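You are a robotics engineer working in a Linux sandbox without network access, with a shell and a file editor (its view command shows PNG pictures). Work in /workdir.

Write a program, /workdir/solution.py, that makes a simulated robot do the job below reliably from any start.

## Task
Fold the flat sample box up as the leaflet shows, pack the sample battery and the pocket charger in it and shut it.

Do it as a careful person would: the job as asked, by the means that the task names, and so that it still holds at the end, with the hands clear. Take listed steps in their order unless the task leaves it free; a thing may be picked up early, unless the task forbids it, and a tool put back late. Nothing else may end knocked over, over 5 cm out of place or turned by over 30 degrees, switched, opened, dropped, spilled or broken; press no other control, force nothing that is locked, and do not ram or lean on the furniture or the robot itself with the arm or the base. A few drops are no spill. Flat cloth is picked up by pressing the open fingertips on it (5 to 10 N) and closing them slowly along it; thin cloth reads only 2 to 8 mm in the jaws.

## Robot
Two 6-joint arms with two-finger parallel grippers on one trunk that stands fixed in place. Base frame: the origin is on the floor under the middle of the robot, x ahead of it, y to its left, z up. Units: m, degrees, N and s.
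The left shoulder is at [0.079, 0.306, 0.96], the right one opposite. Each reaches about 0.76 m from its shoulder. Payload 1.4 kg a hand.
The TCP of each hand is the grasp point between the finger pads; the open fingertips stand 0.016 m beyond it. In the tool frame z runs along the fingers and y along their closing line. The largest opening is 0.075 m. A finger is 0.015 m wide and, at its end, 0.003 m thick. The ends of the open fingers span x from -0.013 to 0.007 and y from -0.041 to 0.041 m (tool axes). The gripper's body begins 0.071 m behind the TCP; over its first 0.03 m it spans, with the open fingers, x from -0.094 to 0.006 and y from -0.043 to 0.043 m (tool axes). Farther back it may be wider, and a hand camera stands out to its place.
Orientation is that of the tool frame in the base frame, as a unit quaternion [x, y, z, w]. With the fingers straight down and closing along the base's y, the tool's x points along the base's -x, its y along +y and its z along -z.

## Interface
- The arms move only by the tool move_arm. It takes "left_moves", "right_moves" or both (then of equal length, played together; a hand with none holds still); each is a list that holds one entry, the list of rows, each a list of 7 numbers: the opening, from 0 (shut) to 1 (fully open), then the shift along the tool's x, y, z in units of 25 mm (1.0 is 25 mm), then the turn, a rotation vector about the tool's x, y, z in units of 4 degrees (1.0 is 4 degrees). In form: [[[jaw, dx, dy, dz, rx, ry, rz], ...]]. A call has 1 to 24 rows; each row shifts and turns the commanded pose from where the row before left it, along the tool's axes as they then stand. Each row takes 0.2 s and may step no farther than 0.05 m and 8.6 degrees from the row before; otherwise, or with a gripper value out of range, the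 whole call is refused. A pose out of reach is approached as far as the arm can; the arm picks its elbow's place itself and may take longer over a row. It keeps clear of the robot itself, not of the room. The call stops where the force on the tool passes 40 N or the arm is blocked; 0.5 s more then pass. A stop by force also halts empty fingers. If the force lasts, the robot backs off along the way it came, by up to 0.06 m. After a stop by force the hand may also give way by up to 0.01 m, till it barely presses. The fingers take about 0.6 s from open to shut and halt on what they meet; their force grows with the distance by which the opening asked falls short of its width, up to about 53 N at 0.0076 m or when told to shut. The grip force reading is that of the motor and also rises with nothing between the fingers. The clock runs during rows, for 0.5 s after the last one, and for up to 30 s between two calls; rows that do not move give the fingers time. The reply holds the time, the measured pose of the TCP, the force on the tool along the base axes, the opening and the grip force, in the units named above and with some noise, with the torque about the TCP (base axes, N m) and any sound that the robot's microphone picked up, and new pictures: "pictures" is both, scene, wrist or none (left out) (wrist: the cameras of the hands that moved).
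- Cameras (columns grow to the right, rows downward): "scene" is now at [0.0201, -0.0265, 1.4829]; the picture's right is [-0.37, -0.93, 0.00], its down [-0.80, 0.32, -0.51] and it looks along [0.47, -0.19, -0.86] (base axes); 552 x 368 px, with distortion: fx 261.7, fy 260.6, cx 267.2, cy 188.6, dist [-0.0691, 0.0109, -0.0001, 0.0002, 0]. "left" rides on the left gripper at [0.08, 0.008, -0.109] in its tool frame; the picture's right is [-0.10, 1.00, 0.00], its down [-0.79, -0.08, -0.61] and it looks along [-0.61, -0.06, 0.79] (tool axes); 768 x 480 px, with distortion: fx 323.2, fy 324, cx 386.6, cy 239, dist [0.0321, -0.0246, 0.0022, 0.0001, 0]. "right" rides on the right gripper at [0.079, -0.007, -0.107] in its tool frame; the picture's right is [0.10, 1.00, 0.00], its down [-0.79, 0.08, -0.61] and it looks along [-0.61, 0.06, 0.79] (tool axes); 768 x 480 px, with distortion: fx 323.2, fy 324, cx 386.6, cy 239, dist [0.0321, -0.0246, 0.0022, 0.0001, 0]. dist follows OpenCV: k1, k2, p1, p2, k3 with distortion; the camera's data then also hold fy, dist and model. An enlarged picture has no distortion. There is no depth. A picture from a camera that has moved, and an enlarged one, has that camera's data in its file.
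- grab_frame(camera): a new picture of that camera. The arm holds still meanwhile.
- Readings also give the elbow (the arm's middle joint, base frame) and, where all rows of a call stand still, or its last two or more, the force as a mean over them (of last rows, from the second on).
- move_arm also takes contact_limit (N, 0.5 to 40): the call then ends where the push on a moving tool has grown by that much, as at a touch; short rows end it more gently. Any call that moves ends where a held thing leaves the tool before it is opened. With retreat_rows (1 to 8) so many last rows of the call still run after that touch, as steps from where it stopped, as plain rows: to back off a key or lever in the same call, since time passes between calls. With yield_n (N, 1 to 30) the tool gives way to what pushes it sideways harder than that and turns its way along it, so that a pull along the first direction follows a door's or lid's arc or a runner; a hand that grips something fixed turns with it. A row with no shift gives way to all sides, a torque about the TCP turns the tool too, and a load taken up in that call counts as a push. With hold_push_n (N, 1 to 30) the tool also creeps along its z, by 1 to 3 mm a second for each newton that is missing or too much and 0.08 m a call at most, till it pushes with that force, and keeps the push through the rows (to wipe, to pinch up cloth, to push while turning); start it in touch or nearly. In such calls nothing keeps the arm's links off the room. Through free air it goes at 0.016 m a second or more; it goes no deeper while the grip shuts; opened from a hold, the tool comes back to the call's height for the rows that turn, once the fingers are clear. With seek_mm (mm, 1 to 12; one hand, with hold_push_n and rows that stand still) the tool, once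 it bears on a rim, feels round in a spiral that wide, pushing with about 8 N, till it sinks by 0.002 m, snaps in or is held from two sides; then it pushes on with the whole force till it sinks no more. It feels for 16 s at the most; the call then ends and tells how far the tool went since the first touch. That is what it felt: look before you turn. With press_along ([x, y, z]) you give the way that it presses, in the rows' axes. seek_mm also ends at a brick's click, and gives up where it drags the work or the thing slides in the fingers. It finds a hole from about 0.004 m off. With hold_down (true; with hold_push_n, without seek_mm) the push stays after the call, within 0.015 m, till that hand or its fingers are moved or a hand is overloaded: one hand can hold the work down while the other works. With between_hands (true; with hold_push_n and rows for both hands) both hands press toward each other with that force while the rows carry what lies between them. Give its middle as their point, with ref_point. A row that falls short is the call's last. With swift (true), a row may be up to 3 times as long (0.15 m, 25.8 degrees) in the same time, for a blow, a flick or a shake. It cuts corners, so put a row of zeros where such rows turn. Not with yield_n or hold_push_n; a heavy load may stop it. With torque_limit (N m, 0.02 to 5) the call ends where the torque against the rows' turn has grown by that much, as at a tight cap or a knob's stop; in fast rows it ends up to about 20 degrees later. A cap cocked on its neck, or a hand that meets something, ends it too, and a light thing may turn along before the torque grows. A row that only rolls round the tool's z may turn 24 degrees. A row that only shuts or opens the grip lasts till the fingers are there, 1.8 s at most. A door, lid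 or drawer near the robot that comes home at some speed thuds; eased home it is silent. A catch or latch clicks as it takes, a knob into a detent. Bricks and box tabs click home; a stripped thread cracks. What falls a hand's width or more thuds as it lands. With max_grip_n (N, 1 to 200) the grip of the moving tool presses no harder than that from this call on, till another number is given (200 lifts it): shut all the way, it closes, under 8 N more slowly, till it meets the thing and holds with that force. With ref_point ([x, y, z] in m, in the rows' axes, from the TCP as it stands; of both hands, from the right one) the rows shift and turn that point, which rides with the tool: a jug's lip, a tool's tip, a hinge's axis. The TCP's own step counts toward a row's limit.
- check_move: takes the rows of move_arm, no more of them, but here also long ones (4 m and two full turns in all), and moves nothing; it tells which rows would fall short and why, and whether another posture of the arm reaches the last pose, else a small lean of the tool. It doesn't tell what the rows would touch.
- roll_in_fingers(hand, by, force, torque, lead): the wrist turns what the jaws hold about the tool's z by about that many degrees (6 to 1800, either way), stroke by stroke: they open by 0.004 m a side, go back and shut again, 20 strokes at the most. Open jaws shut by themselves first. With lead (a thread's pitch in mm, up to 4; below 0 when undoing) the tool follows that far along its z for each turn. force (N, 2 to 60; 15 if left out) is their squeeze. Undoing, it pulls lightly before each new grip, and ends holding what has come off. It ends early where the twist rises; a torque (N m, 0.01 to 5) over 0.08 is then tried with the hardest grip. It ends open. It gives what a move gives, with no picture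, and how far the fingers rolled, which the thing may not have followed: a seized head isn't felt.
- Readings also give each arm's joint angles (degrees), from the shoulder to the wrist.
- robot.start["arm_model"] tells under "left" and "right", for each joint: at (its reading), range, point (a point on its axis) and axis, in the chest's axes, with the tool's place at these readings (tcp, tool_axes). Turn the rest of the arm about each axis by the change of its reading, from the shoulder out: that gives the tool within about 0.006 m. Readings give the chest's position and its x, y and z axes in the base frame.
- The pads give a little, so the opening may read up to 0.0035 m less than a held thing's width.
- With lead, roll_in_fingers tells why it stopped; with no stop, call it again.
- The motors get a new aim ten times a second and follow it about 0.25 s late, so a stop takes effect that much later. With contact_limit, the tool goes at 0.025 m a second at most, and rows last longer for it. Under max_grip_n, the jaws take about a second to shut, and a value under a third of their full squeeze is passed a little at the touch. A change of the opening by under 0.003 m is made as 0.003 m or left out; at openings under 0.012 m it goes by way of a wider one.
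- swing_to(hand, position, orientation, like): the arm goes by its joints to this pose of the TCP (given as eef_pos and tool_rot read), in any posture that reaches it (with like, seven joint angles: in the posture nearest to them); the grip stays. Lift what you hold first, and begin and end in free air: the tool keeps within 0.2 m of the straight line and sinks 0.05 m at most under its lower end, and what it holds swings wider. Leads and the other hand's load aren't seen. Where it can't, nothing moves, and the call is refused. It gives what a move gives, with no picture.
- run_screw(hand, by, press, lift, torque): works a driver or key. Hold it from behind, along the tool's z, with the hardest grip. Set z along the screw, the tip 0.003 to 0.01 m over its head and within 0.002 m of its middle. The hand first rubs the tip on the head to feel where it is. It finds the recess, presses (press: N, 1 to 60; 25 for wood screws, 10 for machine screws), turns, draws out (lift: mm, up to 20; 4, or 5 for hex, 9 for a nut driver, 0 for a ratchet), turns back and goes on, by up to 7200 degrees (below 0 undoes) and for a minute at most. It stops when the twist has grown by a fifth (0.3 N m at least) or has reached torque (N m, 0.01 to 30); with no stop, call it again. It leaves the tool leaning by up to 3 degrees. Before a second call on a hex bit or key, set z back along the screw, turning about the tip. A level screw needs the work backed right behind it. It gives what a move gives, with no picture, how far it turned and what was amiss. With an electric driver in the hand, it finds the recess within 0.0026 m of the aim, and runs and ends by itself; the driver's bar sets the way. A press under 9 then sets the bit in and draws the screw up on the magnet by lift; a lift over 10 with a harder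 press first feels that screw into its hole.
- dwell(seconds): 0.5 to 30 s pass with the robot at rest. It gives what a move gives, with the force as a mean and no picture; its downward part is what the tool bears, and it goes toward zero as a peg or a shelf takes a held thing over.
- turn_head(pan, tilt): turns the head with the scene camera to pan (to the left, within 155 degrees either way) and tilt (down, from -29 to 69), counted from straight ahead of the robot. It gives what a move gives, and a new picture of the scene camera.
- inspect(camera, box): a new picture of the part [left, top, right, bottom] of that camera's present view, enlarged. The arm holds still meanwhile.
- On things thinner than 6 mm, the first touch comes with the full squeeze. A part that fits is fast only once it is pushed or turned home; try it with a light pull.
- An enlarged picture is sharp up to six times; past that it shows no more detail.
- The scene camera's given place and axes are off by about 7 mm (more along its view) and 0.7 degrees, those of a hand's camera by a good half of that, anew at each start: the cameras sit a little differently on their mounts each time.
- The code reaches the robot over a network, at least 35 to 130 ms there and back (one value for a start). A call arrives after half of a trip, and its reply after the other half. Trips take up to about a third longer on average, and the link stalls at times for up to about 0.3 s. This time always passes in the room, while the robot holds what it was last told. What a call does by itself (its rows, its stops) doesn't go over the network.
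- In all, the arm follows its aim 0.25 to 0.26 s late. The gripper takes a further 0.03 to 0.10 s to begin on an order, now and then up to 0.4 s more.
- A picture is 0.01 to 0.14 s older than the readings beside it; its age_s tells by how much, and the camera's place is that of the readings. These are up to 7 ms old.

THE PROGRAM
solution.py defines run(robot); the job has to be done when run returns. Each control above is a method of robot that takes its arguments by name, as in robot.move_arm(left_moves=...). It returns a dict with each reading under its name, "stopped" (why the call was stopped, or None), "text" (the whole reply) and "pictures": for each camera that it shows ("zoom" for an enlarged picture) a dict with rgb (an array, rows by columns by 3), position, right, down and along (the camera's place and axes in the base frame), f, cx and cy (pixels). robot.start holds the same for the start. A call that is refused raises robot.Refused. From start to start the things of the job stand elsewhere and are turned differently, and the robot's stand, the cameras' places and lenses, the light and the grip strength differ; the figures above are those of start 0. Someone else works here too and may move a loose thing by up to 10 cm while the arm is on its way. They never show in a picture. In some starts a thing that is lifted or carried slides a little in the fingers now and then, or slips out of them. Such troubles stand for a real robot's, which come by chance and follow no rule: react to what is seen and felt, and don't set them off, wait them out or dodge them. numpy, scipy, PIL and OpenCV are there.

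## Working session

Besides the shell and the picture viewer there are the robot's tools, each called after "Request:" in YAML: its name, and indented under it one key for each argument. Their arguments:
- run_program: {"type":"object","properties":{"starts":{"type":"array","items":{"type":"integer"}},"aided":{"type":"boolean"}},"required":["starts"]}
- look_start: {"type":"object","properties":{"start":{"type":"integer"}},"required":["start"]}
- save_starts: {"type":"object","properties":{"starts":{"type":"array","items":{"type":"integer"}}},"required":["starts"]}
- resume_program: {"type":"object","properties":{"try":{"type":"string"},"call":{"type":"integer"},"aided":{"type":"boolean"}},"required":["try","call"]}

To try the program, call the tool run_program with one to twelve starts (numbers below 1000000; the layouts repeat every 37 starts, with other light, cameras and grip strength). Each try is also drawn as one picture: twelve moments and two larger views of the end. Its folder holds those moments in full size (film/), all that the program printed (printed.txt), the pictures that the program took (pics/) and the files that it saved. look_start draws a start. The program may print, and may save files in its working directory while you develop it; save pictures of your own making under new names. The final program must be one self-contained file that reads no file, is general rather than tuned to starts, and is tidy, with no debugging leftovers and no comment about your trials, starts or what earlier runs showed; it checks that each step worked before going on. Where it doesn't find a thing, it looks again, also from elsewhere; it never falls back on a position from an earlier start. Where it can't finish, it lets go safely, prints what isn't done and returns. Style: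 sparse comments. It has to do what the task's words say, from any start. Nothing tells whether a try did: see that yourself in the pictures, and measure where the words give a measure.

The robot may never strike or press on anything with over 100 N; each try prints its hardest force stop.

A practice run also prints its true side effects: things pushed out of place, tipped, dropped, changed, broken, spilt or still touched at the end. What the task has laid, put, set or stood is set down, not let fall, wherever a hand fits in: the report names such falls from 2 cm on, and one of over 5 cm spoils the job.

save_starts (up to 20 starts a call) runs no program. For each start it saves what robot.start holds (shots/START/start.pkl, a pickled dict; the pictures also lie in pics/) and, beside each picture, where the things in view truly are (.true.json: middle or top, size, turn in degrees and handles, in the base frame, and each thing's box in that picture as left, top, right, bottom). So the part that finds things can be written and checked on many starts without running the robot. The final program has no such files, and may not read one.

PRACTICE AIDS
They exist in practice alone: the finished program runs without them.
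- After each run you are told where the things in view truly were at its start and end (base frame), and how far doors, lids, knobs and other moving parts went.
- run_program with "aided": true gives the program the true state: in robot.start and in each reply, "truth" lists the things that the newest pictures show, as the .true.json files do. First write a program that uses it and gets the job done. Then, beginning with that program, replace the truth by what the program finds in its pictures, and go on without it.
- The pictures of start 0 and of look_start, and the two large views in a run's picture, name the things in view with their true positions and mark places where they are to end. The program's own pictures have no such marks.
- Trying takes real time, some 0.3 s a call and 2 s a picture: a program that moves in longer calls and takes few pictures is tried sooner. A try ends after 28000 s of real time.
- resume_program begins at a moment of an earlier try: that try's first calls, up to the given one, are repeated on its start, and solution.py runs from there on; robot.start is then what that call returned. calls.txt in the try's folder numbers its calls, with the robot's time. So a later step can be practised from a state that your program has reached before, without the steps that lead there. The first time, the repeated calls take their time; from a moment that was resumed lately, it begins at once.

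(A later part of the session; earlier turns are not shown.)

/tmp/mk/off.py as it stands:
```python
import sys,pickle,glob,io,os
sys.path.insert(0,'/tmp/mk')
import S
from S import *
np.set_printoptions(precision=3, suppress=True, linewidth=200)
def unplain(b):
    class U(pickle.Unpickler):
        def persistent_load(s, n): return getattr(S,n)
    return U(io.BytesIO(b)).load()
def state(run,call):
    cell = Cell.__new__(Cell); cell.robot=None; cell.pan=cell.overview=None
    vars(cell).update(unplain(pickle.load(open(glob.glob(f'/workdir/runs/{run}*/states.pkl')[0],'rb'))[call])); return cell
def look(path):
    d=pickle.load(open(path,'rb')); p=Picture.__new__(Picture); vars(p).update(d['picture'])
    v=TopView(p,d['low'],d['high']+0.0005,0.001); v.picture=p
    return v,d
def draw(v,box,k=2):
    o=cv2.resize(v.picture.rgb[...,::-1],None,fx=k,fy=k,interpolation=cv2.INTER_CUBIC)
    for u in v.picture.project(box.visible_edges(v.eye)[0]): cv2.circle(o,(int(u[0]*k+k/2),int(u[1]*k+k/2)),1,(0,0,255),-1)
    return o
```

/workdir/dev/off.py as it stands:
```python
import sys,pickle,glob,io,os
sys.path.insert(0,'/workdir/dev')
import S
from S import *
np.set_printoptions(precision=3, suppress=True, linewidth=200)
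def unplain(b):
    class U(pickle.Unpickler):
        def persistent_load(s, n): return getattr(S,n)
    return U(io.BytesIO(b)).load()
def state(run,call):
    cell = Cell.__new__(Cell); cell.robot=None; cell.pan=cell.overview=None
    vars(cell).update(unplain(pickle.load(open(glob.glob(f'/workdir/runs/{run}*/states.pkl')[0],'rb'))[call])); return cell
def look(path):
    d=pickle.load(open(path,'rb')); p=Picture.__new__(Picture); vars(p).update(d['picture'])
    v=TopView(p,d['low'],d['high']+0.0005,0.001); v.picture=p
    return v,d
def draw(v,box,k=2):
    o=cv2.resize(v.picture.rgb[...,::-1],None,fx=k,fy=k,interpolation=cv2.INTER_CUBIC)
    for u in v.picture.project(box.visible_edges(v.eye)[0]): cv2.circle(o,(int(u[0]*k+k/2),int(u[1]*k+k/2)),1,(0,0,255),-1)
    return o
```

```bash
cd /workdir && cat src/f_folds.py
```

```text
class Hold:
    """A hand that keeps the box in place, by pressing on its floor or by gripping a side."""

    def __init__(self, cell, arm, panel, point, R, box=None):
        self.cell, self.arm, self.panel, box = cell, arm, panel, box or cell.box
        self.pose = Pose(box.at('floor', *point), box.B @ R, 0)
        self.wide = 0 if panel == 'floor' else 0.5 if box[panel] > 73 else 0.85

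    def make_room(self, work, shapes):
        """Varies the pose to keep clear of the other hand's work and of the box in these shapes."""
        if isinstance(self.cell, Rehearsal):
            return
        arm, other, B, start = self.arm, self.cell.other(self.arm), self.cell.box.B, self.pose
        bodies = [other.body(q, jaw, command) for q, command, jaw in self.cell.legs(other, work)]
        bodies = [np.concatenate(balls) for balls in zip(*bodies)]
        names = [name for name in PANELS if name not in ('floor', self.panel)]
        obstacles = np.concatenate([box.cloud(names) for box in shapes] + [self.cell.table.wall])
        seed = arm.solve(start.tip, start.R)[0]

        def varied(x):
            return Pose(start.tip + B[:, :2] @ x[:2] / 100, expm(B @ x[2:] / 8) @ start.R, 0, -10 * Z)

        def score(x):
            pose = varied(x)
            q, miss = arm.solve(pose.tip, pose.R, seed)
            command = arm.loaded(q, pose)
            space = room(arm.body(q, 0, command), bodies, obstacles)
            return min(space, 0.015, arm.slack(q, command)) - miss - 0.0004 * x @ x

        freedom = np.eye(5) if self.panel == 'floor' else np.eye(5)[1:3]
        self.pose = varied(climb(score, np.zeros(5), freedom, 2)[0]).but()

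    def hover(self):
        if self.panel == 'floor':
            return self.pose.but(0.03 * Z)
        return self.pose.but(0.035 * (Z - 0.5 * self.pose.R[:, 2]), self.wide)

    def pressed(self, press, pull=ZERO):
        return self.pose.but(force=pull - press * Z)

    def land(self, press):
        pose = self.pose
        if self.panel == 'floor':
            way = [pose.but(0.02 * Z), pose.but(0.01 * Z), pose, pose]
        else:
            way = [pose.but(jaw=self.wide), pose.but(jaw=0.2), pose.but(jaw=0.2), pose, pose, pose]
        self.cell.go({self.arm: way + [self.pressed(press / 3), self.pressed(press)]})

    def leave(self):
        opened = self.pose.but(jaw=self.wide)
        self.cell.go({self.arm: [self.pose, self.pose, opened, opened, self.hover()]})


def side_hold(cell, sx, box=None):
    return Hold(cell, cell.right, part('side', sx), (0.0865 * sx, -0.021, 0.04), tool(90, 43), box)


def floor_hold(cell, x, y, R):
    return Hold(cell, cell.left, 'floor', (x, y, CARD), R)


class Lever:
    """The pad of an open hand's outer finger, which wedges up the free edge of a flat panel."""

    def __init__(self, box, outward, azimuth, rim):
        self.u, self.B, self.azimuth, self.rim = box.B @ outward, box.B, azimuth, rim
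        self.along = box.B @ rot(Z, azimuth) @ X

    def pad(self, point, force=ZERO, corner=-1, rock=-2, yaw=9, ramp=6, jaw=1):
        u = self.u
        R = rot(cross(u, Z), -ramp) @ rot(cross(u, self.along), yaw) @ self.B @ tool(self.azimuth, rock)
        return Pose(point, R, jaw, force, vec(0.0075 * corner, jaw * OPENING / 2 * np.sign(u @ R[:, 1]), 0))

    def under(self, angle, depth, force=ZERO, jaw=1, rock=30):
        point = self.rim(angle) - depth * (Z + 0.15 * self.u) - 0.013 * self.along
        return self.pad(point, force, 1, rock, -6, min(12, 4 + angle / 5), jaw)

    def wedge(self, push, lift, angles):
        """One corner of the pad lifts the edge by friction, then the other rolls in under it."""
        u, rim = self.u, self.rim
        out, force = rim(0) + 0.008 * u, lift * Z - push * u
        landing = [self.pad(out + 0.03 * Z, rock=10), self.pad(out + 0.012 * Z, rock=2), self.pad(out),
                   self.pad(out, -3 * Z), self.pad(out, -3 * Z), self.pad(rim(0), -3 * u - 2 * Z)]
        return landing + [self.pad(rim(0), -push * u - Z)] * 2, [
            self.pad(rim(angles[0]), force, rock=0), self.pad(rim(angles[1]), force, rock=25),
            self.pad(rim(angles[2]), force, rock=25, yaw=-9)]

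    def lift(self, cell, arm, hold, press, push, lift, angles, way, shapes, height):
        """Gets under the edge, which is at that height, and takes it along way: (angle, pose)."""
        landing, rolling = self.wedge(push, lift, angles)
        if height > TABLE + 0.022:
            start = min(range(90), key=lambda angle: abs(self.rim(angle)[2] - height))
            ready = self.under(start, 0.014).but(0.014 * self.u)
            landing, rolling = [ready.but(0.035 * Z), ready], []
            way = [(angle, pose) for angle, pose in way if angle > start] or way[-1:]
        way = rolling + [pose for _, pose in way]
        hold.make_room(landing + way, shapes)
        cell.approach({hold.arm: hold.hover(), arm: landing[0]})
        hold.land(press)
        pulls = [hold.pressed(press, self.u * (-0.6 * pose.force @ self.u)) for pose in landing + way]
        cell.go({arm: landing[1:], hold.arm: pulls[1:len(landing)]})
        cell.go({arm: way, hold.arm: pulls[len(landing):]}, step=0.012, turn=5)


def side_holder(cell, sx):
    if sx > 0:
        return floor_hold(cell, -0.056, -0.002, tool(-48, 30, 45))
    return floor_hold(cell, 0.002, 0.032, tool(-115, 27, -82))


def lift_side(cell, sx):
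    box, arm, side, hold = cell.box, cell.right, part('side', sx), side_holder(cell, sx)
    lever = Lever(box, X * sx, 90, lambda a: box.bent(side, a).at(side, 0.1445 * sx, -0.025, -CARD))

    def push(angle, share=1):
        (s, c), u = sincos(angle), lever.u
        force = -6 * u + max(-1, 3.5 - angle / 12) * Z if angle < 50 else 3.2 * (c * Z * 0.5 - s * u)
        return lever.under(angle, min(0.009, 0.005 + angle / 12e3), force * share,
                           1 if angle < 70 else 0.4, min(35, 22 + angle / 4))

    way = [(angle, push(angle)) for angle in (25, 42, 58, 74, 88, 100, 110, 116)]
    lever.lift(cell, arm, hold, 15, 7, 3, (5, 10, 12), way,
               [box.bent(side, 116)], lever.rim(box[side])[2])
    cell.wait(3)
    free = push(72, 0)
    cell.go({arm: [push(104, 0), push(88, 0), free, free.but(0.05 * Z)], hold.arm: [hold.pressed(12)]})
    hold.leave()


def set_side(cell, sx):
    """Bends a side far past upright, so that it stands nearly upright by itself."""
    box, arm, side, hold = cell.box, cell.right, part('side', sx), side_holder(cell, sx)
    u = box.B[:, 0] * sx

    def push(angle, force=0):
        bent = box.bent(side, angle)
        outward, _, normal = bent.axes(side)
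        R = rot(cross(u, Z), -np.interp(angle, (90, 130), (15, 5))) @ box.B @ tool(90, 35)
        return Pose(bent.at(side, 0.1265 * sx, -0.03, -CARD), R, 0,
                    force * (normal - 0.2 * sx * outward * (angle > 100)),
                    vec(0.0075, -0.003 * np.sign(u @ R[:, 1]), 0))

    ready = push(60).but(u * max(0.008, 0.058 * sincos(box[side])[1] - 0.01))
    way = [push(*step) for step in ((70, 3), (90, 3), (105, 3), (120, 4), (130, 5), (140, 6), (148, 6), (152, 6))]
    hold.make_room([ready] + way, [box.bent(side, 138)])
    cell.approach({hold.arm: hold.hover(), arm: ready.but(0.04 * Z)})
    hold.land(12)
    cell.go({arm: [ready] + way, hold.arm: [hold.pressed(12, 2 * u)]}, step=0.012)
    cell.wait(12)
    free = push(70)
    cell.go({arm: [push(angle) for angle in range(140, 65, -15)] + [free, free.but(0.05 * Z)],
             hold.arm: [hold.pressed(12)]}, step=0.015)
    hold.leave()


def crease(cell, arm, hold, take, away, bend, ease, shapes):
    """Grips a panel by its faces, bends it well past its goal, lets it set, and eases it back."""
    leave = ease[-1].but(-0.045 * ease[-1].R[:, 2])
    hold.make_room([take.but(away), take] + bend + [leave], shapes)
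    cell.approach({hold.arm: hold.hover(), arm: take.but(away)})
    hold.land(9)
    cell.go({arm: [take] + [bend[0].but(jaw=0.25)] * 2 + [bend[0]] * 4})
    cell.feel_card(arm)
    cell.go({arm: bend}, step=0.015)
    cell.wait(10)
    cell.go({arm: ease + ease[-1:] + [leave]})
    hold.leave()


def eased(grip, goal):
    steps = ((goal, 0.1), (135, 0.1), (120, 0.2), (105, 0.2), (92, 0.3), (90, 0.4))
    return [grip(angle).but(jaw=jaw) for angle, jaw in steps]


def fold_ear(cell, end, sx):
    box, side, ear = cell.box, part('side', sx), part('front ear' if end < 0 else 'back ear', sx)
    if end > 0:
        arm, hold, upright, lean = cell.left, side_hold(cell, -sx), 90, 4 if sx > 0 else -14
    elif sx > 0:
        arm, hold, upright, lean = cell.right, floor_hold(cell, -0.016, 0.049, tool(-74, 42, 21)), 87, 0
    else:
        arm, hold, upright, lean = cell.right, floor_hold(cell, 0.012, 0.05, tool(-92, 41, -58)), 87, 0

    def grip(angle, wall=upright):
        bent = box.bent((side, ear), wall, angle)
        up, away, _ = box.bent((side, ear), upright, max(angle, first)).axes(ear) * sx
        return Pose(bent.at(ear, 0.1235 * sx, 0.108 * end), tool_axes(away * end, -up) @ rot(Y, lean), PINCH)

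    first = max(box[ear], 25 if end > 0 > sx else 12)
    bend = [grip(angle) for angle in np.linspace(first, 152, 11)]
    ease = eased(grip, 152) + [grip(90, box[side]).but(jaw=0.4)]
    take = grip(box[ear], box[side]).but(jaw=0.5)
    crease(cell, arm, hold, take, -0.035 * take.R[:, 2], bend, ease, [box.bent(ear, 90), box.bent(ear, 150)])


def lift_front(cell):
    box, arm, hold = cell.box, cell.right, floor_hold(cell, 0, 0.025, tool(-90, 46, -65))

    def rim(angle):
        give = min(11, angle / 2)
        return box.bent(FRONT, angle, give, give).at('inner wall', 0.015, -0.1892, -CARD)

    def push(angle):
        force = sincos(angle + 15)[1] * Z - 2.5 * lever.u
        return lever.under(angle, min(0.014, 0.005 + angle / 5e3), force, 1 if angle < 45 else 0.5)

    lever = Lever(box, -Y, 0, rim)
    way = [(angle, push(angle)) for angle in (15, 25, 35, 50, 65, 78, 84)]
    lever.lift(cell, arm, hold, 12, 4.5, 1.5, (2, 4, 5), way, [box.bent(FRONT, 90, 10, 10)],
               box.at('inner wall', 0, -0.1892)[2])
    cell.wait(5)
    ease = [lever.under(angle, 0.012, jaw=0.5) for angle in (75, 60, 45, 35)]
    cell.go({arm: ease + [ease[-1].but(0.06 * Z)], hold.arm: [hold.pressed(12)]}, step=0.015)
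    hold.leave()


def roll_front(cell):
    """Rolls the inner wall in over the ears, and presses its tabs home."""
    box, arm = cell.box, cell.right
    hold = Hold(cell, cell.left, 'far side', (0.086, 0.03, 0.034), tool(-90, 36))
    front, rolled = box['front wall'], box['wall top'] + box['inner wall']
    beside = min(-0.109, -0.094 - 0.058 * sincos(max(box['near side'], 55))[1])

    def push(wall, roll, force=0, inward=0, span=None, lean=0):
        """One finger on the inner wall; the other a span away, or else beside the near side."""
        roll = max(roll, rolled)
        top, reach = min(90, 0.78 * roll), np.interp(roll, (108, 150), (0.032, 0.04))
        bent = box.bent(FRONT, wall, top, roll - top)
        point = bent.at('inner wall', beside + 0.063, -0.1316 - reach, -0.003)
        if span is None:
            here = box.local(point)
            outside = vec(beside, here[1] - 0.005, max(0.045, here[2] - 0.04))
            span = here - outside - inward * (vec(-0.085, -0.041, 0.045) - outside)
        y, width = unit(span), np.linalg.norm(span)
        down = unit(y * y[2] - Z)
        return Pose(point, box.B @ tool_axes(cross(y, down), down) @ rot(Y, -lean),
                    min(1, width / OPENING), bent.axes('inner wall')[2] * force + box.B[:, 0] * inward,
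                    vec(0.005 * y[0], width / 2, 0))

    def at_wall(x, z, jaw=0, rock=0, press=0):
        return Pose(box.at('floor', x, -0.062, z), box.B @ rot(X, rock) @ tool(0, 15), jaw, -press * Z)

    def pinch(jaw=0, rock=0, press=0):
        return at_wall(-0.046, 0.02, jaw, rock, press)

    def press(x, force):
        return [at_wall(x, z, 0, 0, share * force) for z, share in (
            (0.08, 0), (0.08, 0), (0.068, 0), (0.06, 0), (0.06, 0.25), (0.06, 0.6), (0.06, 0.6),
            (0.06, 1), (0.06, 1), (0.06, 1), (0.06, 0), (0.08, 0))]

    ready = push(front - 5, 0)
    lead = [ready.but(-0.03 * box.bent(FRONT[0], front - 5).axes('inner wall')[2]), ready,
            push(max(front, 65), 10, 1.5)]
    capture = [push(90, *angle_force) for angle_force in ((15, 3), (26, 4), (37, 4.3), (48, 4.5), (58, 4.5))]
    # The hand's other finger brings the near side upright before the wall wraps its ear.
    capture += [push(90, 60, 4.5, inward) for inward in (0.5, 1, 1)]
    capture += [push(90, *angle_force, 1) for angle_force in ((70, 5), (82, 5.5), (95, 5.5), (108, 5.5))]
    swing = [push(90, 108, 5.5, 0, vec(*span) / 1e3, lean) for *span, lean in (
        (62, 16, 6, 0), (68, 28, -12, 0), (48, 56, -12, 8), (0, 75, 0, 15))]
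    roll = [push(90, angle, 5, 0, width * Y, 15) for angle, width in ((128, 0.075), (150, 0.068), (165, 0.045))]
    # Rocking the pinch lifts the tabs over the floor, and rocking it back sinks them in their slots.
    seat = [pinch(0, 10)] * 8 + [pinch(0, -17, 8)] * 4 + [pinch(0.4, -17, 8)] * 3
    seat += [at_wall(-0.046, 0.03, 0.4), at_wall(-0.046, 0.08, 0.4)]
    if front > 78 and front + rolled > 245:
        lead, capture, swing, roll = [at_wall(-0.046, 0.08, 0.6)], [], [], [pinch(0.6)]
    hold.make_room(lead + capture + swing + roll + seat[::3] + press(-0.02, 20)[::4], [box.bent(FRONT, 90, 50, 15)])
    cell.approach({hold.arm: hold.hover(), arm: lead[0]})
    hold.land(9)
    cell.go({arm: lead, hold.arm: [hold.pressed(11, -2.5 * box.B[:, 1])]}, step=0.012, turn=5)
    if capture:
        extra = cell.track({arm: capture}, 3, box.B[:, 0])[arm] * Z / 2
        cell.go({arm: [pose.but(force=pose.force + extra) for pose in swing]}, step=0.012, turn=5)
        cell.expect(arm, swing[-1])
        cell.wait(5)
    cell.go({arm: roll + [pinch()] * 8, hold.arm: [hold.pressed(9)]}, step=0.012, turn=5)
    cell.feel_card(arm)
    cell.expect(arm, pinch())
    cell.go({arm: seat}, step=0.012, turn=5)
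    for x, force in ((-0.02, 20), (-0.045, 22), (-0.01, 26)):
        if cell.clicks < 2:
            cell.go({arm: press(x, force)}, step=0.012)
    hold.leave()


def lift_lid(cell):
    """Raises the flap's edge far enough for a finger to pass under it."""
    box, arm, hold = cell.box, cell.left, side_hold(cell, -1)

    def rim(angle):
        give = min(0.6 * angle, 22)
        return box.bent(BACK, angle, give, give / 3).at('flap', 0.015, 0.2978, -CARD)

    def push(angle):
        force = sincos(angle + 15)[1] * Z - 2 * lever.u
        return lever.under(angle, min(0.014, 0.005 + angle / 3e3), force)

    lever = Lever(box, Y, 0, rim)
    way = [(angle, push(angle)) for angle in (11, 19, 27, 34)]
    lever.lift(cell, arm, hold, 10, 4.5, 1.5, (1.5, 3.1, 3.8), way, [box], box.at('flap', 0, 0.2978)[2])
    cell.wait(8)
    ease = [lever.under(angle, 0.012).but(0.01 * lever.u) for angle in (27, 19, 8)]
    cell.go({arm: ease + [ease[-1].but(0.02 * lever.u + 0.05 * Z)], hold.arm: [hold.pressed(10)]}, step=0.015)
    hold.leave()


def flap_grip(box, rock, pitch=0):
    point = box.at('flap', 0, 0.272)
    point[2] = max(point[2], TABLE + 0.022)
    across, outward, _ = box.bent('flap', max(box['flap'], pitch - box['back wall'] - box['lid'])).axes('flap')
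    return Pose(point, tool_axes(-across, -outward) @ rot(Y, -rock), PINCH)


def fold_back(cell):
    box = cell.box

    def grip(back, lid):
        return flap_grip(box.bent(BACK, back, lid, 0), 20, 30)

    take = flap_grip(box, 20, 30).but(jaw=0.55)
    way = [angles for angles in ((20, 14), (35, 10), (50, 8), (65, 6), (80, 5), (91, 4))
           if angles[0] > box['back wall']]
    bend = [take.but(jaw=PINCH)] + [pose.but(force=-1.5 * pose.R[:, 2]) for pose in itertools.starmap(grip, way)]
    ease = [grip(back, 5) for back in (78, 66, 54)] + [grip(50, 5).but(jaw=0.5)]
    crease(cell, cell.left, side_hold(cell, -1), take, 0.04 * box.axes('flap')[1], bend, ease, [box])


def fold_wing(cell, sx):
    box, wing = cell.box, part('wing', sx)
    first, goal, lean = max(box[wing], 12 if sx > 0 else 25), 154, 9

    def grip(angle):
        back = np.interp(angle, (first, first + 40), (box['back wall'], max(box['back wall'], 50)))
        raised = box.bent('back wall', back)
        outward, along, normal = raised.bent(wing, max(angle, first)).axes(wing)
        R = rot(cross(outward * sx, -along), lean) @ tool_axes(-outward * sx, -along)
        return Pose(raised.bent(wing, angle).at(wing, 0.118 * sx, 0.208), R, PINCH)

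    take = grip(box[wing]).but(jaw=0.6)
    bend = [grip(angle) for angle in np.linspace(first, goal, 10)]
    crease(cell, cell.left, side_hold(cell, -1), take, 0.045 * box.axes(wing)[1], bend,
           eased(grip, goal), [box])


def fold_flap(cell):
    box = cell.box

    def grip(angle):
        back = min(box['back wall'], 134 - box['lid'] - angle)
        return flap_grip(box.bent(('back wall', 'flap'), back, angle), 30)

    take = grip(box['flap']).but(jaw=0.6)
    bend = [grip(angle) for angle in np.linspace(box['flap'], 106, 9)]
    ease = [grip(90), grip(75), grip(62), grip(62).but(jaw=0.5)]
    crease(cell, cell.left, side_hold(cell, -1), take, 0.04 * box.axes('flap')[1], bend, ease, [box])


def tuck_flap(cell):
    """The left hand swings the lid over and backs the box up; the right one tucks the flap in."""
    box, left, right = cell.box, cell.left, cell.right
    B, ahead = box.B, box.B[:, 1]
    back, lid, flap = (box[name] for name in BACK)

    def swing(back, lid, forward=0, down=0, jaw=1):
        """One finger on the lid; the other comes to lie behind the back wall."""
        point = box.bent(BACK, back, lid).at('lid', 0, 0.1744, -0.003)
        tilt = min(75, 178 - back - np.degrees(np.arcsin(sincos(lid)[0] * 0.05 / 0.078)))
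        return Pose(point, B @ rot(X, -tilt) @ tool(0, 5), jaw, -forward * ahead - down * Z,
                    -(0.0015 + jaw * OPENING / 2) * Y)

    def backstop(force=0):
        return Pose(box.at('floor', 0, 0.069, 0.036), B @ rot(X, -75) @ tool(0, 5), 1,
                    -force * ahead, vec(0, 0.039, 0))

    def steady(force=0):
        return Pose(box.at('floor', 0, -0.07, 0.04), B @ rot(X, 62) @ tool(0, 15), 0, ahead * force)

    def corner(lid, flap, force=0, down=0):
        """One finger on the lid and one on the flap."""
        bent = box.bent(BACK, 90, lid, flap)
        point = bent.at('flap', 0, 0.2805, -0.002)
        span = bent.at('lid', 0, 0.222, -0.003) - point
        width, y = np.linalg.norm(span), unit(span)
        z = unit(y * y[2] - Z)
        return Pose(point, tool_axes(cross(y, z), z) @ rot(Y, -15), width / OPENING,
                    bent.axes('flap')[2] * force - down * Z, vec(0.004, -width / 2, 0))

    def both(pairs):
        return dict(zip((left, right), map(list, zip(*pairs))))

    touch, bent = swing(back, lid, jaw=0), min(max(lid + 10, 34), 50)
    cell.approach({left: touch.but(0.065 * ahead), right: steady().but(-0.025 * ahead)})
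    cell.go(both([(touch, steady()), (swing(max(back, 50), lid + 3, 1, -0.5, 0), steady(0.5)),
                  (swing(max(back, 68), bent - 3, 1.8), steady(1)),
                  (swing(88, bent, 2.5, 0.5), steady(1.5))]), step=0.012, turn=5)
    extra = cell.track(both([(swing(90, angle, 2.5, down), steady(2))
                             for angle, down in ((46, 2.5), (54, 3.5), (54, 3.5), (54, 3.5))]))
    cell.wait(4)
    above = corner(54, flap).but(0.04 * Z)
    cell.go({left: [swing(90, 54, 0.5, 3.8 - extra[left][2])],
             right: [steady(), steady().but(-0.05 * ahead), above.but(-0.09 * ahead, 0), above,
                     corner(54, flap)]})
    cell.go(both([(backstop(0.5), corner(55, flap, 0, 1.2))]))
    cell.track(both([(backstop(0.5 + 0.8 * force), corner(lid, angle, force, 1))
                     for lid, angle, force in ((56, 82, 1.8), (58, 100, 3.2), (59, 112, 3.8), (60, 113, 3.8),
                                               (65, 113, 3.8), (72, 111, 3.8))]))
    cell.go(both([(backstop(0.5 + push[2]), corner(*push)) for push in (
        (73, 95, 1, 3), (73, 65, 0, 3.5), (78, 45, 0, 4), (83, 35, 0, 4))]), turn=5)
    cell.go({left: [backstop(), backstop().but(0.03 * Z + 0.05 * ahead)]})
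    cell.wait(8)
    cell.go({right: [corner(83, 35), corner(83, 35).but(0.05 * Z)]})


def press_lid(cell):
    """One finger presses on the lid; the other meets the wall's top, which stops it level."""
    level = Pose(cell.box.at('floor', 0, -0.051, 0.0595), cell.box.B @ tool(0, 15), 0.3)
    cell.approach({cell.right: level.but(0.06 * Z)})
    way = [level.but(0.012 * Z), level] + [level.but(force=-press * Z) for press in (5, 12, 12)]
    cell.go({cell.right: way}, step=0.012)
    cell.wait(8)
    cell.pressed = True
    cell.go({cell.right: [level, level.but(0.05 * Z)]}, step=0.012)
```

```bash
cd /workdir && cat src/g_job.py; cat dev/hook.py; cat dev/sm
```

```text
def reaching(arm, point):
    """Tool orientations for pressing on that point, the most natural first."""
    x, y = point[:2] - arm.point[0, :2]
    return [tool(np.degrees(np.arctan2(y, x)) + turn, tilt, roll) for tilt in (12, 22, 30, 36, 43)
            for turn, roll in ((0, 0), (-40, 0), (40, 0), (0, 90), (0, -90))]


class Drag:
    """Closed fingertips that press on the first point of a path and draw it along."""

    def __init__(self, cell, press, choices):
        """Takes for each arm the first of its paths that leaves it room."""
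        self.paths, self.down, obstacles = {}, -press * Z, cell.obstacles()

        def space(ways):
            first = ways[arm][0]
            body = arm.balls(arm.solve(first.tip, first.R)[0], 0)[SOLID]
            raised = obstacles[obstacles[:, 2] > TABLE + 0.025]
            return min(leeway(cell, ways), gap(body, raised) + 0.005)

        for arm, paths in choices.items():
            options = [{**self.paths, arm: [Pose(point, R, 0, self.down) for point in path]}
                       for path in paths for R in reaching(arm, path[0])]
            self.paths = roomy(options, space)

    def hover(self, height=0.04):
        return {arm: path[0].but(height * Z) for arm, path in self.paths.items()}

    def draw(self, cell):
        down, landings, ways = self.down, {}, {}
        for arm, path in self.paths.items():
            first = path[0].but()
            landings[arm] = [first.but(0.015 * Z), first.but(0.005 * Z), first,
                             first.but(force=down / 2), first.but(force=down)]
            moves = [(b, b.tip - a.tip) for a, b in zip(path, path[1:])]
            way = [pose.but(force=down - 0.45 * down[2] * move / (np.linalg.norm(move) + 0.001))
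                   for pose, move in moves]
            ways[arm] = way + way[-1:] * 2
        cell.go(landings, step=0.012)
        cell.go(ways, step=0.012)
        cell.arrive({arm: way[-1] for arm, way in ways.items()})
        ends = {arm: Pose(*arm.real()) for arm in ways}
        cell.go({arm: [end.but(force=down), end, end, end.but(0.04 * Z)] for arm, end in ends.items()})


def between(box, place, count=7):
    return [box.moved(x) for x in np.linspace(box.place, place, count)]


def slide_item(cell, item, goal):
    if over_box(cell, item, 0.02):
        raise Hitch(f'the {item.name} lies on the box')
    arm = hand_for(cell, item)
    drag = Drag(cell, 5.5, {arm: [np.linspace(item.top(), vec(*goal, item.top()[2]), 3)]})
    cell.travel(drag.hover(0.09))
    seen = cell.spot(item, arm, 0.16)
    if seen is None or np.linalg.norm((seen.place - item.place)[:2]) > 0.025:
        raise Hitch(f'the {item.name} has moved')
    drag.draw(cell)
    item.place = vec(*goal, item.place[2])
    cell.park()
    cell.find(item)


def over_box(cell, item, margin):
    return distances(item.place[None], cell.box.cloud(['floor', 'back wall', 'lid'])).min() < margin


def distances(points, cloud):
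    return np.linalg.norm(points[:, None, :2] - cloud[:, :2], axis=2).min(1)


def free_spot(cell, item, cloud):
    """The nearest spot for the item that is in easy reach and well away from the cloud."""
    spots, side = cell.table.spots, np.sign(item.place[1])
    others = [other.cloud() for other in cell.placed_items(but=item)]
    clearance = distances(spots, np.concatenate([cloud, cell.table.wall] + others))
    reach = np.linalg.norm(spots - (0.06, 0.3 * side), axis=1)
    cost = (np.linalg.norm(spots - item.place[:2], axis=1) + 20 * np.maximum(0.105 - clearance, 0)
            + 5 * np.maximum(np.abs(reach - 0.35) - 0.1, 0))
    best = spots[cost.argsort()[:240:4]]
    return next((spot for spot in best if grasp(cell, item.moved(vec(*spot, item.place[2])))), best[0])


def upright(box):
    return box['near side'] > 70


def move_box(cell, place):
    steps = between(cell.box, place)
    if upright(cell.box):
        holds = roomy(([side_hold(cell, sx, box) for box in steps] for sx in (-1, 1)),
                      lambda holds: leeway(cell, {cell.right: [hold.pose for hold in holds]}), 0)
        cell.approach({cell.right: holds[0].hover()})
        holds[0].land(1)
        cell.go({cell.right: [hold.pressed(1) for hold in holds + holds[-1:]]}, step=0.012, turn=4)
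        cell.arrive({cell.right: holds[-1].pressed(1)})
        holds[-1].pose = Pose(*cell.right.real(), 0)
        holds[-1].leave()
    else:
        def paths(*ys):
            return [[box.at('floor', x, y, CARD) for box in steps[::2]] for y in ys for x in (0, 0.05, -0.05)]

        drag = Drag(cell, 8, {cell.left: paths(0.22, 0.19, 0.15, 0.1), cell.right: paths(-0.16, -0.1, -0.05)})
        cell.approach(drag.hover())
        drag.draw(cell)
    cell.box = steps[-1]
    cell.park()
    cell.see()


def work_place(cell, action):
    """The place for the box that leaves the action room enough, with the least upheaval."""
    home = vec(0.4, -0.048, 0)

    def try_hold(rehearsal):
        if upright(cell.box):
            rehearsal.go({cell.right: [side_hold(rehearsal, -1).pressed(1)]})

    def score(place):
        least = min(Rehearsal(cell, place, trial).least for trial in (action, try_hold))
        upheaval = np.abs(place - cell.box.place) + 2 * np.abs(place - home)
        return min(least, 0.014) - upheaval @ (0.01, 0.01, 3e-5)

    starts = [home + (x, y, yaw) for x in (-0.03, 0.03) for y in (-0.08, 0) for yaw in (-65, -20, 0, 20)]
    starts = sorted(starts + [cell.box.place], key=score)[-2:]
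    found = [climb(score, start, np.diag([0.02, 0.03, 10]), 3) for start in starts]
    return max(found, key=lambda result: result[1])[0]


def arrange(cell, action):
    """Brings the box to where there is room for the action, and clears the items out of the way."""
    for tolerance in (0.005, 0.007, 0.01, 0.015, 1):
        loose = [item for item in cell.items if not item.packed]
        for item in loose:
            cell.find(item)
        trial = Rehearsal(cell, cell.box.place, action)
        if trial.least < 0.009 - tolerance and tolerance < 1:
            better = Rehearsal(cell, work_place(cell, action), action)
            trial = better if better.least > trial.least + tolerance - 0.002 else trial
        place = trial.box.place
        swept = np.concatenate(trial.swept + [box.cloud() for box in between(cell.box, place, 4)])
        for item in loose * 3:
            if distances(item.cloud(), swept).min() < 0.035 and not in_box(cell, item):
                slide_item(cell, item, free_spot(cell, item, swept))
        if (place == cell.box.place).all():
            return
        move_box(cell, place)


def in_box(cell, item):
    return (np.abs(cell.box.local(item.top())[:2]) < (0.08, 0.06)).all()


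def seated(cell, item):
    """Whether the item lies in the box, clear of where the wings and the flap will go."""
    corners = cell.box.local(item.cloud()[:, :3])[:, :2]
    return (np.abs(corners - (0, 0.006)) < (0.078, 0.06)).all()


def hand_for(cell, item):
    return cell.left if item.place[1] > 0 else cell.right


def grasp(cell, item):
    """A grasp across the item that is in reach and clear of the rest, or None."""
    arm, inside, options = hand_for(cell, item), in_box(cell, item), []
    other, obstacles = cell.other(arm), cell.obstacles(but=item)
    jaw = (item.size[1] + 0.012) / OPENING if inside else 1
    for azimuth in wrap(item.place[2] + vec(0, 180)):
        pose = Pose(vec(*item.place[:2], TABLE + 0.004 + 2 * CARD * inside), tool(azimuth), jaw)
        (q, miss), above = arm.solve(pose.tip, pose.R), arm.solve(pose.tip + 0.06 * Z, pose.R)[1]
        space = room(arm.body(q, jaw), other.body(other.aim, other.jaw), obstacles)
        if max(miss, above) < 0.002 and space > (0.003 if inside else 0.01):
            options.append((abs(azimuth + 30 * arm.side), pose))
    return min(options, key=lambda option: option[0])[1] if options else None


def carry_way(cell, item):
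    """From near the item, low round the open lid and over a wall, down to the item's berth."""
    box, side = cell.box, hand_for(cell, item).side
    x, y, _ = box.local(item.top())
    if in_box(cell, item):
        spots = []
    elif y < -abs(x):
        spots = [(x, min(y, -0.135)), (item.berth, -0.135)]
    else:
        spots = [(np.copysign(max(abs(x), 0.15), x), y), (np.copysign(0.15, x), 0.004)]
    points = [(*spot, 0.035) for spot in spots] + [(*spot, 0.078) for spot in spots[1:]]
    points += [(item.berth, 0.004, z) for z in (0.078, 0.016, 0.0055)]
    R = tool(wrap(box.place[2] + 90 + 45 * side, 180) - 45 * side)
    return [Pose(box.at('floor', *point), R, 0) for point in points]


def try_carry(rehearsal, item):
    way = carry_way(rehearsal, item)
    rehearsal.go({hand_for(rehearsal, item): way})
    rehearsal.rooms += [pose.tip[0] - rehearsal.table.edge - 0.035 for pose in way[1:]]


def carry_in(cell, item):
    arm, pose, way = hand_for(cell, item), grasp(cell, item), carry_way(cell, item)
    above = (0.07 if in_box(cell, item) else 0.035) * Z
    cell.travel({arm: pose.but(above + 0.015 * Z)})
    seen = cell.spot(item, arm, 0.16)
    if seen is None or not (pose := grasp(cell, seen)) or hand_for(cell, seen) is not arm:
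        raise Hitch(f'the {item.name} has moved')
    if np.linalg.norm((seen.place - item.place)[:2]) > 0.02:
        item.place = seen.place
        return carry_in(cell, item)

    def check_grip():
        if abs(arm.width - item.size[1] + 0.001) > 0.006:
            raise Hitch(f'the {item.name} is not in the hand')

    cell.go({arm: [pose.but(above), pose.but(0.02 * Z), pose, pose]})
    cell.go({arm: [pose.but(jaw=0)] * 7}, max_grip_n=25)
    check_grip()
    item.place = None
    cell.go({arm: [pose.but(above, 0)]})
    cell.travel({arm: way[0]})
    cell.go({arm: way[:-1]}, step=0.03)
    check_grip()
    cell.go({arm: [way[-1]] + [way[-1].but(force=-2 * Z)] * 2})
    opened = way[-1].but(jaw=(item.size[1] + 0.008) / OPENING)
    cell.go({arm: [opened] * 3 + [opened.but(0.08 * Z)]}, max_grip_n=200)
    item.place = item.in_berth(cell.box).place


def nudge(cell, item):
    """Draws an item that has come to lie against a wall of the box to its berth."""
    hold = side_hold(cell, 1 if cell.box.local(item.top())[0] < 0 else -1)
    path = np.linspace(item.top(), item.in_berth(cell.box).top(), 3) + 2 * CARD * Z
    drag = Drag(cell, 5.5, {cell.left: [path]})
    cell.approach({cell.right: hold.hover(), **drag.hover()})
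    hold.land(3)
    drag.draw(cell)
    hold.leave()


def pack(cell, item):
    if grasp(cell, item):
        carry_in(cell, item)
    elif not in_box(cell, item):
        return slide_item(cell, item, free_spot(cell, item, cell.box.cloud()))
    elif not seated(cell, item):
        nudge(cell, item)
    cell.park()
    for thing in [item] + [other for other in cell.items if other.packed]:
        thing.packed = False
        cell.find(thing)
        thing.packed = seated(cell, thing)


Step = collections.namedtuple('Step', 'name done action trial creases')


def plan(cell):
    """The leaflet's steps in stages; a stage is over once its last step is done."""
    def step(name, done, action, creases, **arguments):
        action = functools.partial(action, **arguments)
        return Step(name, done, action, action, creases)

    def fold(name, angle, action, creases=None, **arguments):
        return step(f'the {name}', lambda: cell.box[name] > angle, action, creases or [(name,)],
                    **arguments)

    def calibration(count, trial):
        return Step('the calibration', lambda: min(arm.sightings for arm in cell.arms) >= count,
                    lambda _: cell.calibrate(count), trial, [])

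    def packing(item):
        return Step(f'packing the {item.name}', lambda: item.packed, lambda _: pack(cell, item),
                    lambda rehearsal: grasp(cell, item) and try_carry(rehearsal, item), [])

    def front_lifted():
        return cell.box.at('inner wall', 0, -0.1892)[2] > TABLE + 0.06 or cell.box['wall top'] > 45

    def lid_lifted():
        return cell.box.at('flap', 0, 0.2978)[2] > TABLE + 0.016

    def tucked():
        return cell.box['back wall'] > 78 and cell.box['lid'] > 68

    def shut():
        return cell.pressed and tucked() and cell.box['back wall'] + cell.box['lid'] > 176

    sides = [fold(part('side', sx), angle, action, sx=sx) for sx in (1, -1)
             for angle, action in ((42, lift_side), (72, set_side))]
    return [
        [calibration(2, None), calibration(5, sides[0].action)],
        sides,
        [*(fold(part('front ear', sx), 76, fold_ear, end=-1, sx=sx) for sx in (1, -1)),
         step('the front wall', front_lifted, lift_front, [FRONT]),
         step('the inner wall', lambda: cell.clicks >= 2, roll_front, [FRONT])],
        [fold(part('back ear', sx), 76, fold_ear, end=1, sx=sx) for sx in (1, -1)],
        [step('lifting the lid', lid_lifted, lift_lid, [BACK[:2]]),
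         fold('back wall', 22, fold_back, [BACK[:2]])],
        [*(fold(part('wing', sx), 80, fold_wing, sx=sx) for sx in (1, -1)),
         fold('flap', 48, fold_flap), *map(packing, cell.items),
         step('tucking the flap in', tucked, tuck_flap, [BACK]),
         step('shutting the lid', shut, press_lid, [BACK])]]


def attempt(cell, action):
    """Runs the action and parks the arms; after a hitch it lets go first."""
    for _ in range(3):
        try:
            action()
            return cell.park()
        except Hitch as hitch:
            print('Hitch:', hitch)
            cell.let_go()
            action = cell.reset_commands


def work(cell):
    """Takes the first step of each stage that is not done; gives the steps that are left."""
    stages = plan(cell)
    while stages:
        tries = collections.Counter()
        while not stages[0][-1].done():
            undone = [step for step in stages[0] if not step.done()]
            step = undone[0]
            tries[step.action] += 1
            if tries[step.action] > 6:
                return list(dict.fromkeys(step.name for step in sum(stages[1:], undone)))

            def act():
                if step.trial:
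                    arrange(cell, step.trial)
                step.action(cell)

            attempt(cell, act)
            attempt(cell, lambda: cell.see(*step.creases))
        stages.pop(0)
    return []


def run(robot):
    cell = Cell(robot)
    attempt(cell, cell.reset_commands)
    for _ in range(3):
        if cell.table is None:
            attempt(cell, cell.survey)
    undone = work(cell) if cell.table else ['all of the job']
    print('Not done: ' + ', '.join(undone) + '.' if undone else 'The box is folded, packed and shut.')
import pickle, glob, time, traceback, os
np.set_printoptions(precision=3, suppress=True, linewidth=200)
class Dev:
    spent = collections.Counter(); n = 0; t = 0; truth = {}; states = {}; looks = []; trace = False; stop = None; shots = False; cams = (); out = open('log.txt', 'w')
def log(*a):
    print(f'[{Dev.n} {Dev.t:.0f}s]', *a, file=Dev.out, flush=True)
def true_box(cell):
    t = Dev.truth.get('flat sample box')
    if not t: return None
    m = cell.arms[0].flip[1]; far, near = ('right', 'left') if m > 0 else ('left', 'right')
    ang = {k: np.nan for k in PANELS if k != 'floor'}
    for n, v in Dev.truth.items():
        k = n[16:].replace('lid wing', 'wing').replace('lid flap', 'flap').replace(far, 'far').replace(near, 'near')
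        if n.startswith('flat sample box') and k in PANELS and 'now' in v: ang[k] = v['now']
    return Box((t['centre'][0], t['centre'][1] * m, t['yaw'] if m > 0 else wrap(180 - t['yaw'])), ang)
def short(n): return ''.join(w[0] for w in n.split()) if ' ' in n else n
ORDER = [part('side', 1), part('side', -1), part('front ear', 1), part('front ear', -1), *FRONT, part('back ear', 1), part('back ear', -1), *BACK, part('wing', 1), part('wing', -1)]
SH = dict(zip(ORDER, 'S+ S- FE+ FE- fr top in BE+ BE- bk lid flap W+ W-'.split()))
def tell(cell, est=True):
    t, b = true_box(cell), cell.box
    if t is None: return f'est {b.place} ' + ' '.join(f'{SH[k]}{b[k]:.0f}' for k in ORDER if abs(b[k]) > 1.5)
    d = b.place - t.place; tilt = Dev.truth['flat sample box'].get('tilt')
    return (f'box {t.place[0]:.3f} {t.place[1]:.3f} {t.place[2]:.0f} err({d[0]*1e3:.0f},{d[1]*1e3:.0f},{wrap(d[2]):.1f})' + (f' TILT{tilt}' if tilt else '') + ' '
        + ' '.join(f'{SH[k]}~{b[k]:.0f}' if np.isnan(t[k]) else f'{SH[k]}={t[k]:.0f}' + (f'(est {b[k]:.0f})' if est and abs(b[k] - t[k]) > 4 else '') for k in ORDER if abs(t[k]) > 1.5 or abs(b[k]) * est > 1.5))
def patch(owner, name):
    def deco(f):
        old = owner[name] if isinstance(owner, dict) else getattr(owner, name)
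        new = lambda *a, **k: f(old, *a, **k)
        owner.__setitem__(name, new) if isinstance(owner, dict) else setattr(owner, name, new)
    return deco
@patch(Rig, 'call')
def _(old, s, control, **k):
    Dev.n += 1
    t0 = time.time(); r = old(s, control, **k); Dev.spent[control] += time.time() - t0; Dev.t = r.get('t', Dev.t)
    if r.get('pictures') or control == 'start':
        for t in r.get('truth', []): Dev.truth[t['name']] = t
    if control == 'move_arm':
        for n in [n for n in Dev.truth if n.startswith('flat sample box ')]: del Dev.truth[n]
    if r.get('heard'): log('heard', r['heard'])
    if r.get('stopped'): log('STOPPED', r['stopped'], '|', r['text'][:300].replace('\n', ' '))
    return r
@patch(Rig, 'go')
def _(old, s, ways, **k):
    import sys
    who = sys._getframe(2).f_code.co_name; who = sys._getframe(3).f_code.co_name if who == 'track' else who
    if Dev.trace and who not in ('travel', 'let_go') and (Dev.trace is True or who in Dev.trace):
        n = max(map(len, ways.values())); each = Dev.shots
        for i in range(0, n, each or n):
            old(s, {a: (w + w[-1:] * n)[:n][i:i + (each or n)] for a, w in ways.items()}, **k)
            s.head_picture(*s.around_box())
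            for a in Dev.cams: s.call('grab_frame', camera=getattr(s, a).name)
            t = true_box(s) or s.box; txt = ''
            for a, w in ways.items():
                p = w[min(len(w), i + (each or n)) - 1]; tip, R = a.real()
                txt += f" {'L' if a is s.left else 'R'}{((tip + R @ p.at - t.at('floor', 0, 0)) @ t.B * 1e3).round().astype(int)}d{((tip + R @ p.at - p.tip - p.R @ p.at) @ t.B * 1e3).round().astype(int)}F{(a.felt(p.at) @ t.B).round().astype(int)}w{a.width*1e3:.1f}"
            log('   ', who, min(n, i + (each or n)), txt, '|', tell(s, False))
    else: old(s, ways, **k)
@patch(Cell, 'see')
def _(old, s, *groups):
    t0 = time.time(); before = s.box
    try: old(s, *groups)
    finally: log('see', tell(s), f'{time.time()-t0:.0f}s')
@patch(TopView, 'fit')
def _(old, s, box, loose, groups=()):
    b = old(s, box, loose, groups); a = s.agreement(b, s.card)
    if a < 0.88: log('agreement %.2f' % a)
    t = true_box(Dev.cell)
    pickle.dump(dict(picture=Dev.picture.__dict__, low=s.low, high=s.grid[-1, -1], before=(box.place, box.angles), loose=loose, groups=groups, after=(b.place, b.angles), truth=t and (t.place, t.angles)), open(f'look{Dev.n:04d}.pkl', 'wb'))
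    return b
@patch(TopView, '__init__')
def _(old, s, picture, *a):
    Dev.picture = picture; old(s, picture, *a)
@patch(Cell, 'find')
def _(old, s, item):
    old(s, item); t = Dev.truth.get({'battery': 'sample battery', 'charger': 'pocket charger'}[item.name]); m = s.arms[0].flip[1]
    e = t and (item.place - (t['centre'][0], t['centre'][1] * m, (t['yaw'] + 90) * m))
    if t is None or Dev.truth.get('last' + item.name) != t['centre'] or abs(e[:2]).max() > 0.02:
        log('find', item.name, item.place, t and f"err({e[0]*1e3:.0f},{e[1]*1e3:.0f},{wrap(e[2], 180):.0f}) z{t['centre'][2]} tilt{t['tilt']}")
    if t: Dev.truth['last' + item.name] = t['centre']
@patch(Arm, 'learn')
def _(old, s, tip, R, noise):
    p, S = s.real(); n = s.sightings; old(s, tip, R, noise)
    log('learn', s.name, ((tip - p) * 1e3).round(1), np.degrees(logm(R @ S.T)).round(1), 'mount', (np.median(s.mounts or [ZERO], 0) * 1e3).round(1), len(s.mounts), '' if s.sightings > n else 'REJECTED')
@patch(Hitch, '__init__')
def _(old, s, *a):
    log('HITCH', a, ' < '.join(f'{f.name}:{f.lineno}' for f in traceback.extract_stack()[-3:-10:-1] if f.name not in ('<lambda>', '_')))
@patch(globals(), 'attempt')
def _(old, cell, action):
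    Dev.cell = cell
    if cell.table is not None and getattr(action, '__name__', '') == 'act':
        keep = {k: v for k, v in vars(cell).items() if k not in ('robot', 'overview', 'pan')}
        Dev.states[Dev.n] = plain(keep); pickle.dump(Dev.states, open('states.pkl', 'wb'))
        step = next(c.cell_contents for c in action.__closure__ if isinstance(c.cell_contents, Step))
        log('=====', step.name)
        if Dev.stop and Dev.stop(step): raise Finished
    old(cell, action)
class Finished(Exception): pass
def plain(v):
    import io
    class P(pickle.Pickler):
        def persistent_id(s, o): return o.__name__ if isinstance(o, type) and o.__name__ in globals() and globals()[o.__name__] is o else None
        def reducer_override(s, o):
            if type(o).__name__ in ('Arm', 'Box', 'Item', 'Table'): return object.__new__, (type(o),), dict(vars(o))
            return NotImplemented
    f = io.BytesIO(); P(f).dump(v); return f.getvalue()
def unplain(b):
    import io
    class U(pickle.Unpickler):
        def persistent_load(s, n): return globals()[n]
    return U(io.BytesIO(b)).load()
for _n in ('slide_item', 'move_box', 'nudge', 'carry_in'):
    @patch(globals(), _n)
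    def _(old, cell, *a, _n=_n):
        log(_n, *[getattr(x, 'name', x) for x in a]); old(cell, *a)
def revive(robot, number, call):
    cell = Cell.__new__(Cell); cell.robot = robot; cell.pan = cell.overview = None
    vars(cell).update(unplain(pickle.load(open(glob.glob(f'/workdir/runs/{number:03d}_*/states.pkl' if isinstance(number, int) else f'/workdir/runs/{number}/states.pkl')[0], 'rb'))[call]))
    vars(cell).setdefault('pressed', False); Dev.n = call; Dev.cell = cell
    return cell
RESUME = None
real_run = run
def run(robot):
    t0 = time.time()
    try:
        if RESUME:
            cell = revive(robot, *RESUME)
            for i in cell.items: vars(i).setdefault('packed', False)
            if cell.box['far wing'] > 45: globals()['plan'] = lambda c, p=plan: p(c)[5:]
            print(work(cell))
        else: real_run(robot)
    except Finished: pass
    except Exception: log(traceback.format_exc()); print(traceback.format_exc()[-600:])
    log('END', f'{time.time()-t0:.0f}s real', {k: round(v) for k, v in Dev.spent.items()}); print('END', tell(Dev.cell), Dev.n, 'calls')
#!/usr/bin/env python3
import sys,re,glob
for d in sorted(glob.glob(f'/workdir/runs/{sys.argv[1]}*')):
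    print('##',d.split('/')[-1]); seen={}; last=''; prev=None; n=0; moves=0
    for l in open(d+'/log.txt'):
        l=l.rstrip(); l=re.sub(r'S\+[=~](89|90|91) S-[=~](88|89|90|91) FE\+[=~](89|90) FE-[=~](89|90) fr[=~]9[01] top[=~]\d+(\(est 81\))? in[=~]\d+(\(est 98\))?','TRAY',l)
        if '] see' in l: last=l
        moves+='move_box' in l
        out=None
        if '=====' in l:
            name=l.split('===== ')[1]; seen[name]=seen.get(name,0)+1
            if seen[name]>(2 if 'side' in name or 'calib' in name else 1) or (seen[name]==2 and 'side' in name and not re.search(r'S[+-][=~][4-7]\d \d+s$',last)): out=f'{l}  AGAIN (prev {prev}) after {last[last.find("box"):]}'
            prev=l.split()[0][1:]
        elif re.search('HITCH|STOPPED|agreement|REJECTED|Traceback|Error|TILT|nudge|tilt[1-9]',l): out=l[:170]
        elif m:=re.search(r'find .*err\((-?\d+),(-?\d+),(-?\d+)',l):
            b=re.search(r'err\((-?\d+),(-?\d+)',last)
            if b and (max(abs(int(m[1])-int(b[1])),abs(int(m[2])-int(b[2])))>12 or abs(int(m[3]))>10): out=l
        elif '] see' in l and any(abs(int(a)-int(b))>13 for k,a,b in re.findall(r'(\S+)=(-?\d+)\(est (-?\d+)',l)): out=l
        if out and n<22: print('  ',out[:230]); n+=1
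    print('   last:',last[:200],'| moves',moves)
```

```bash
cd /workdir && pkill -f mock.py; ./build ""
```

```text
(no output)
```

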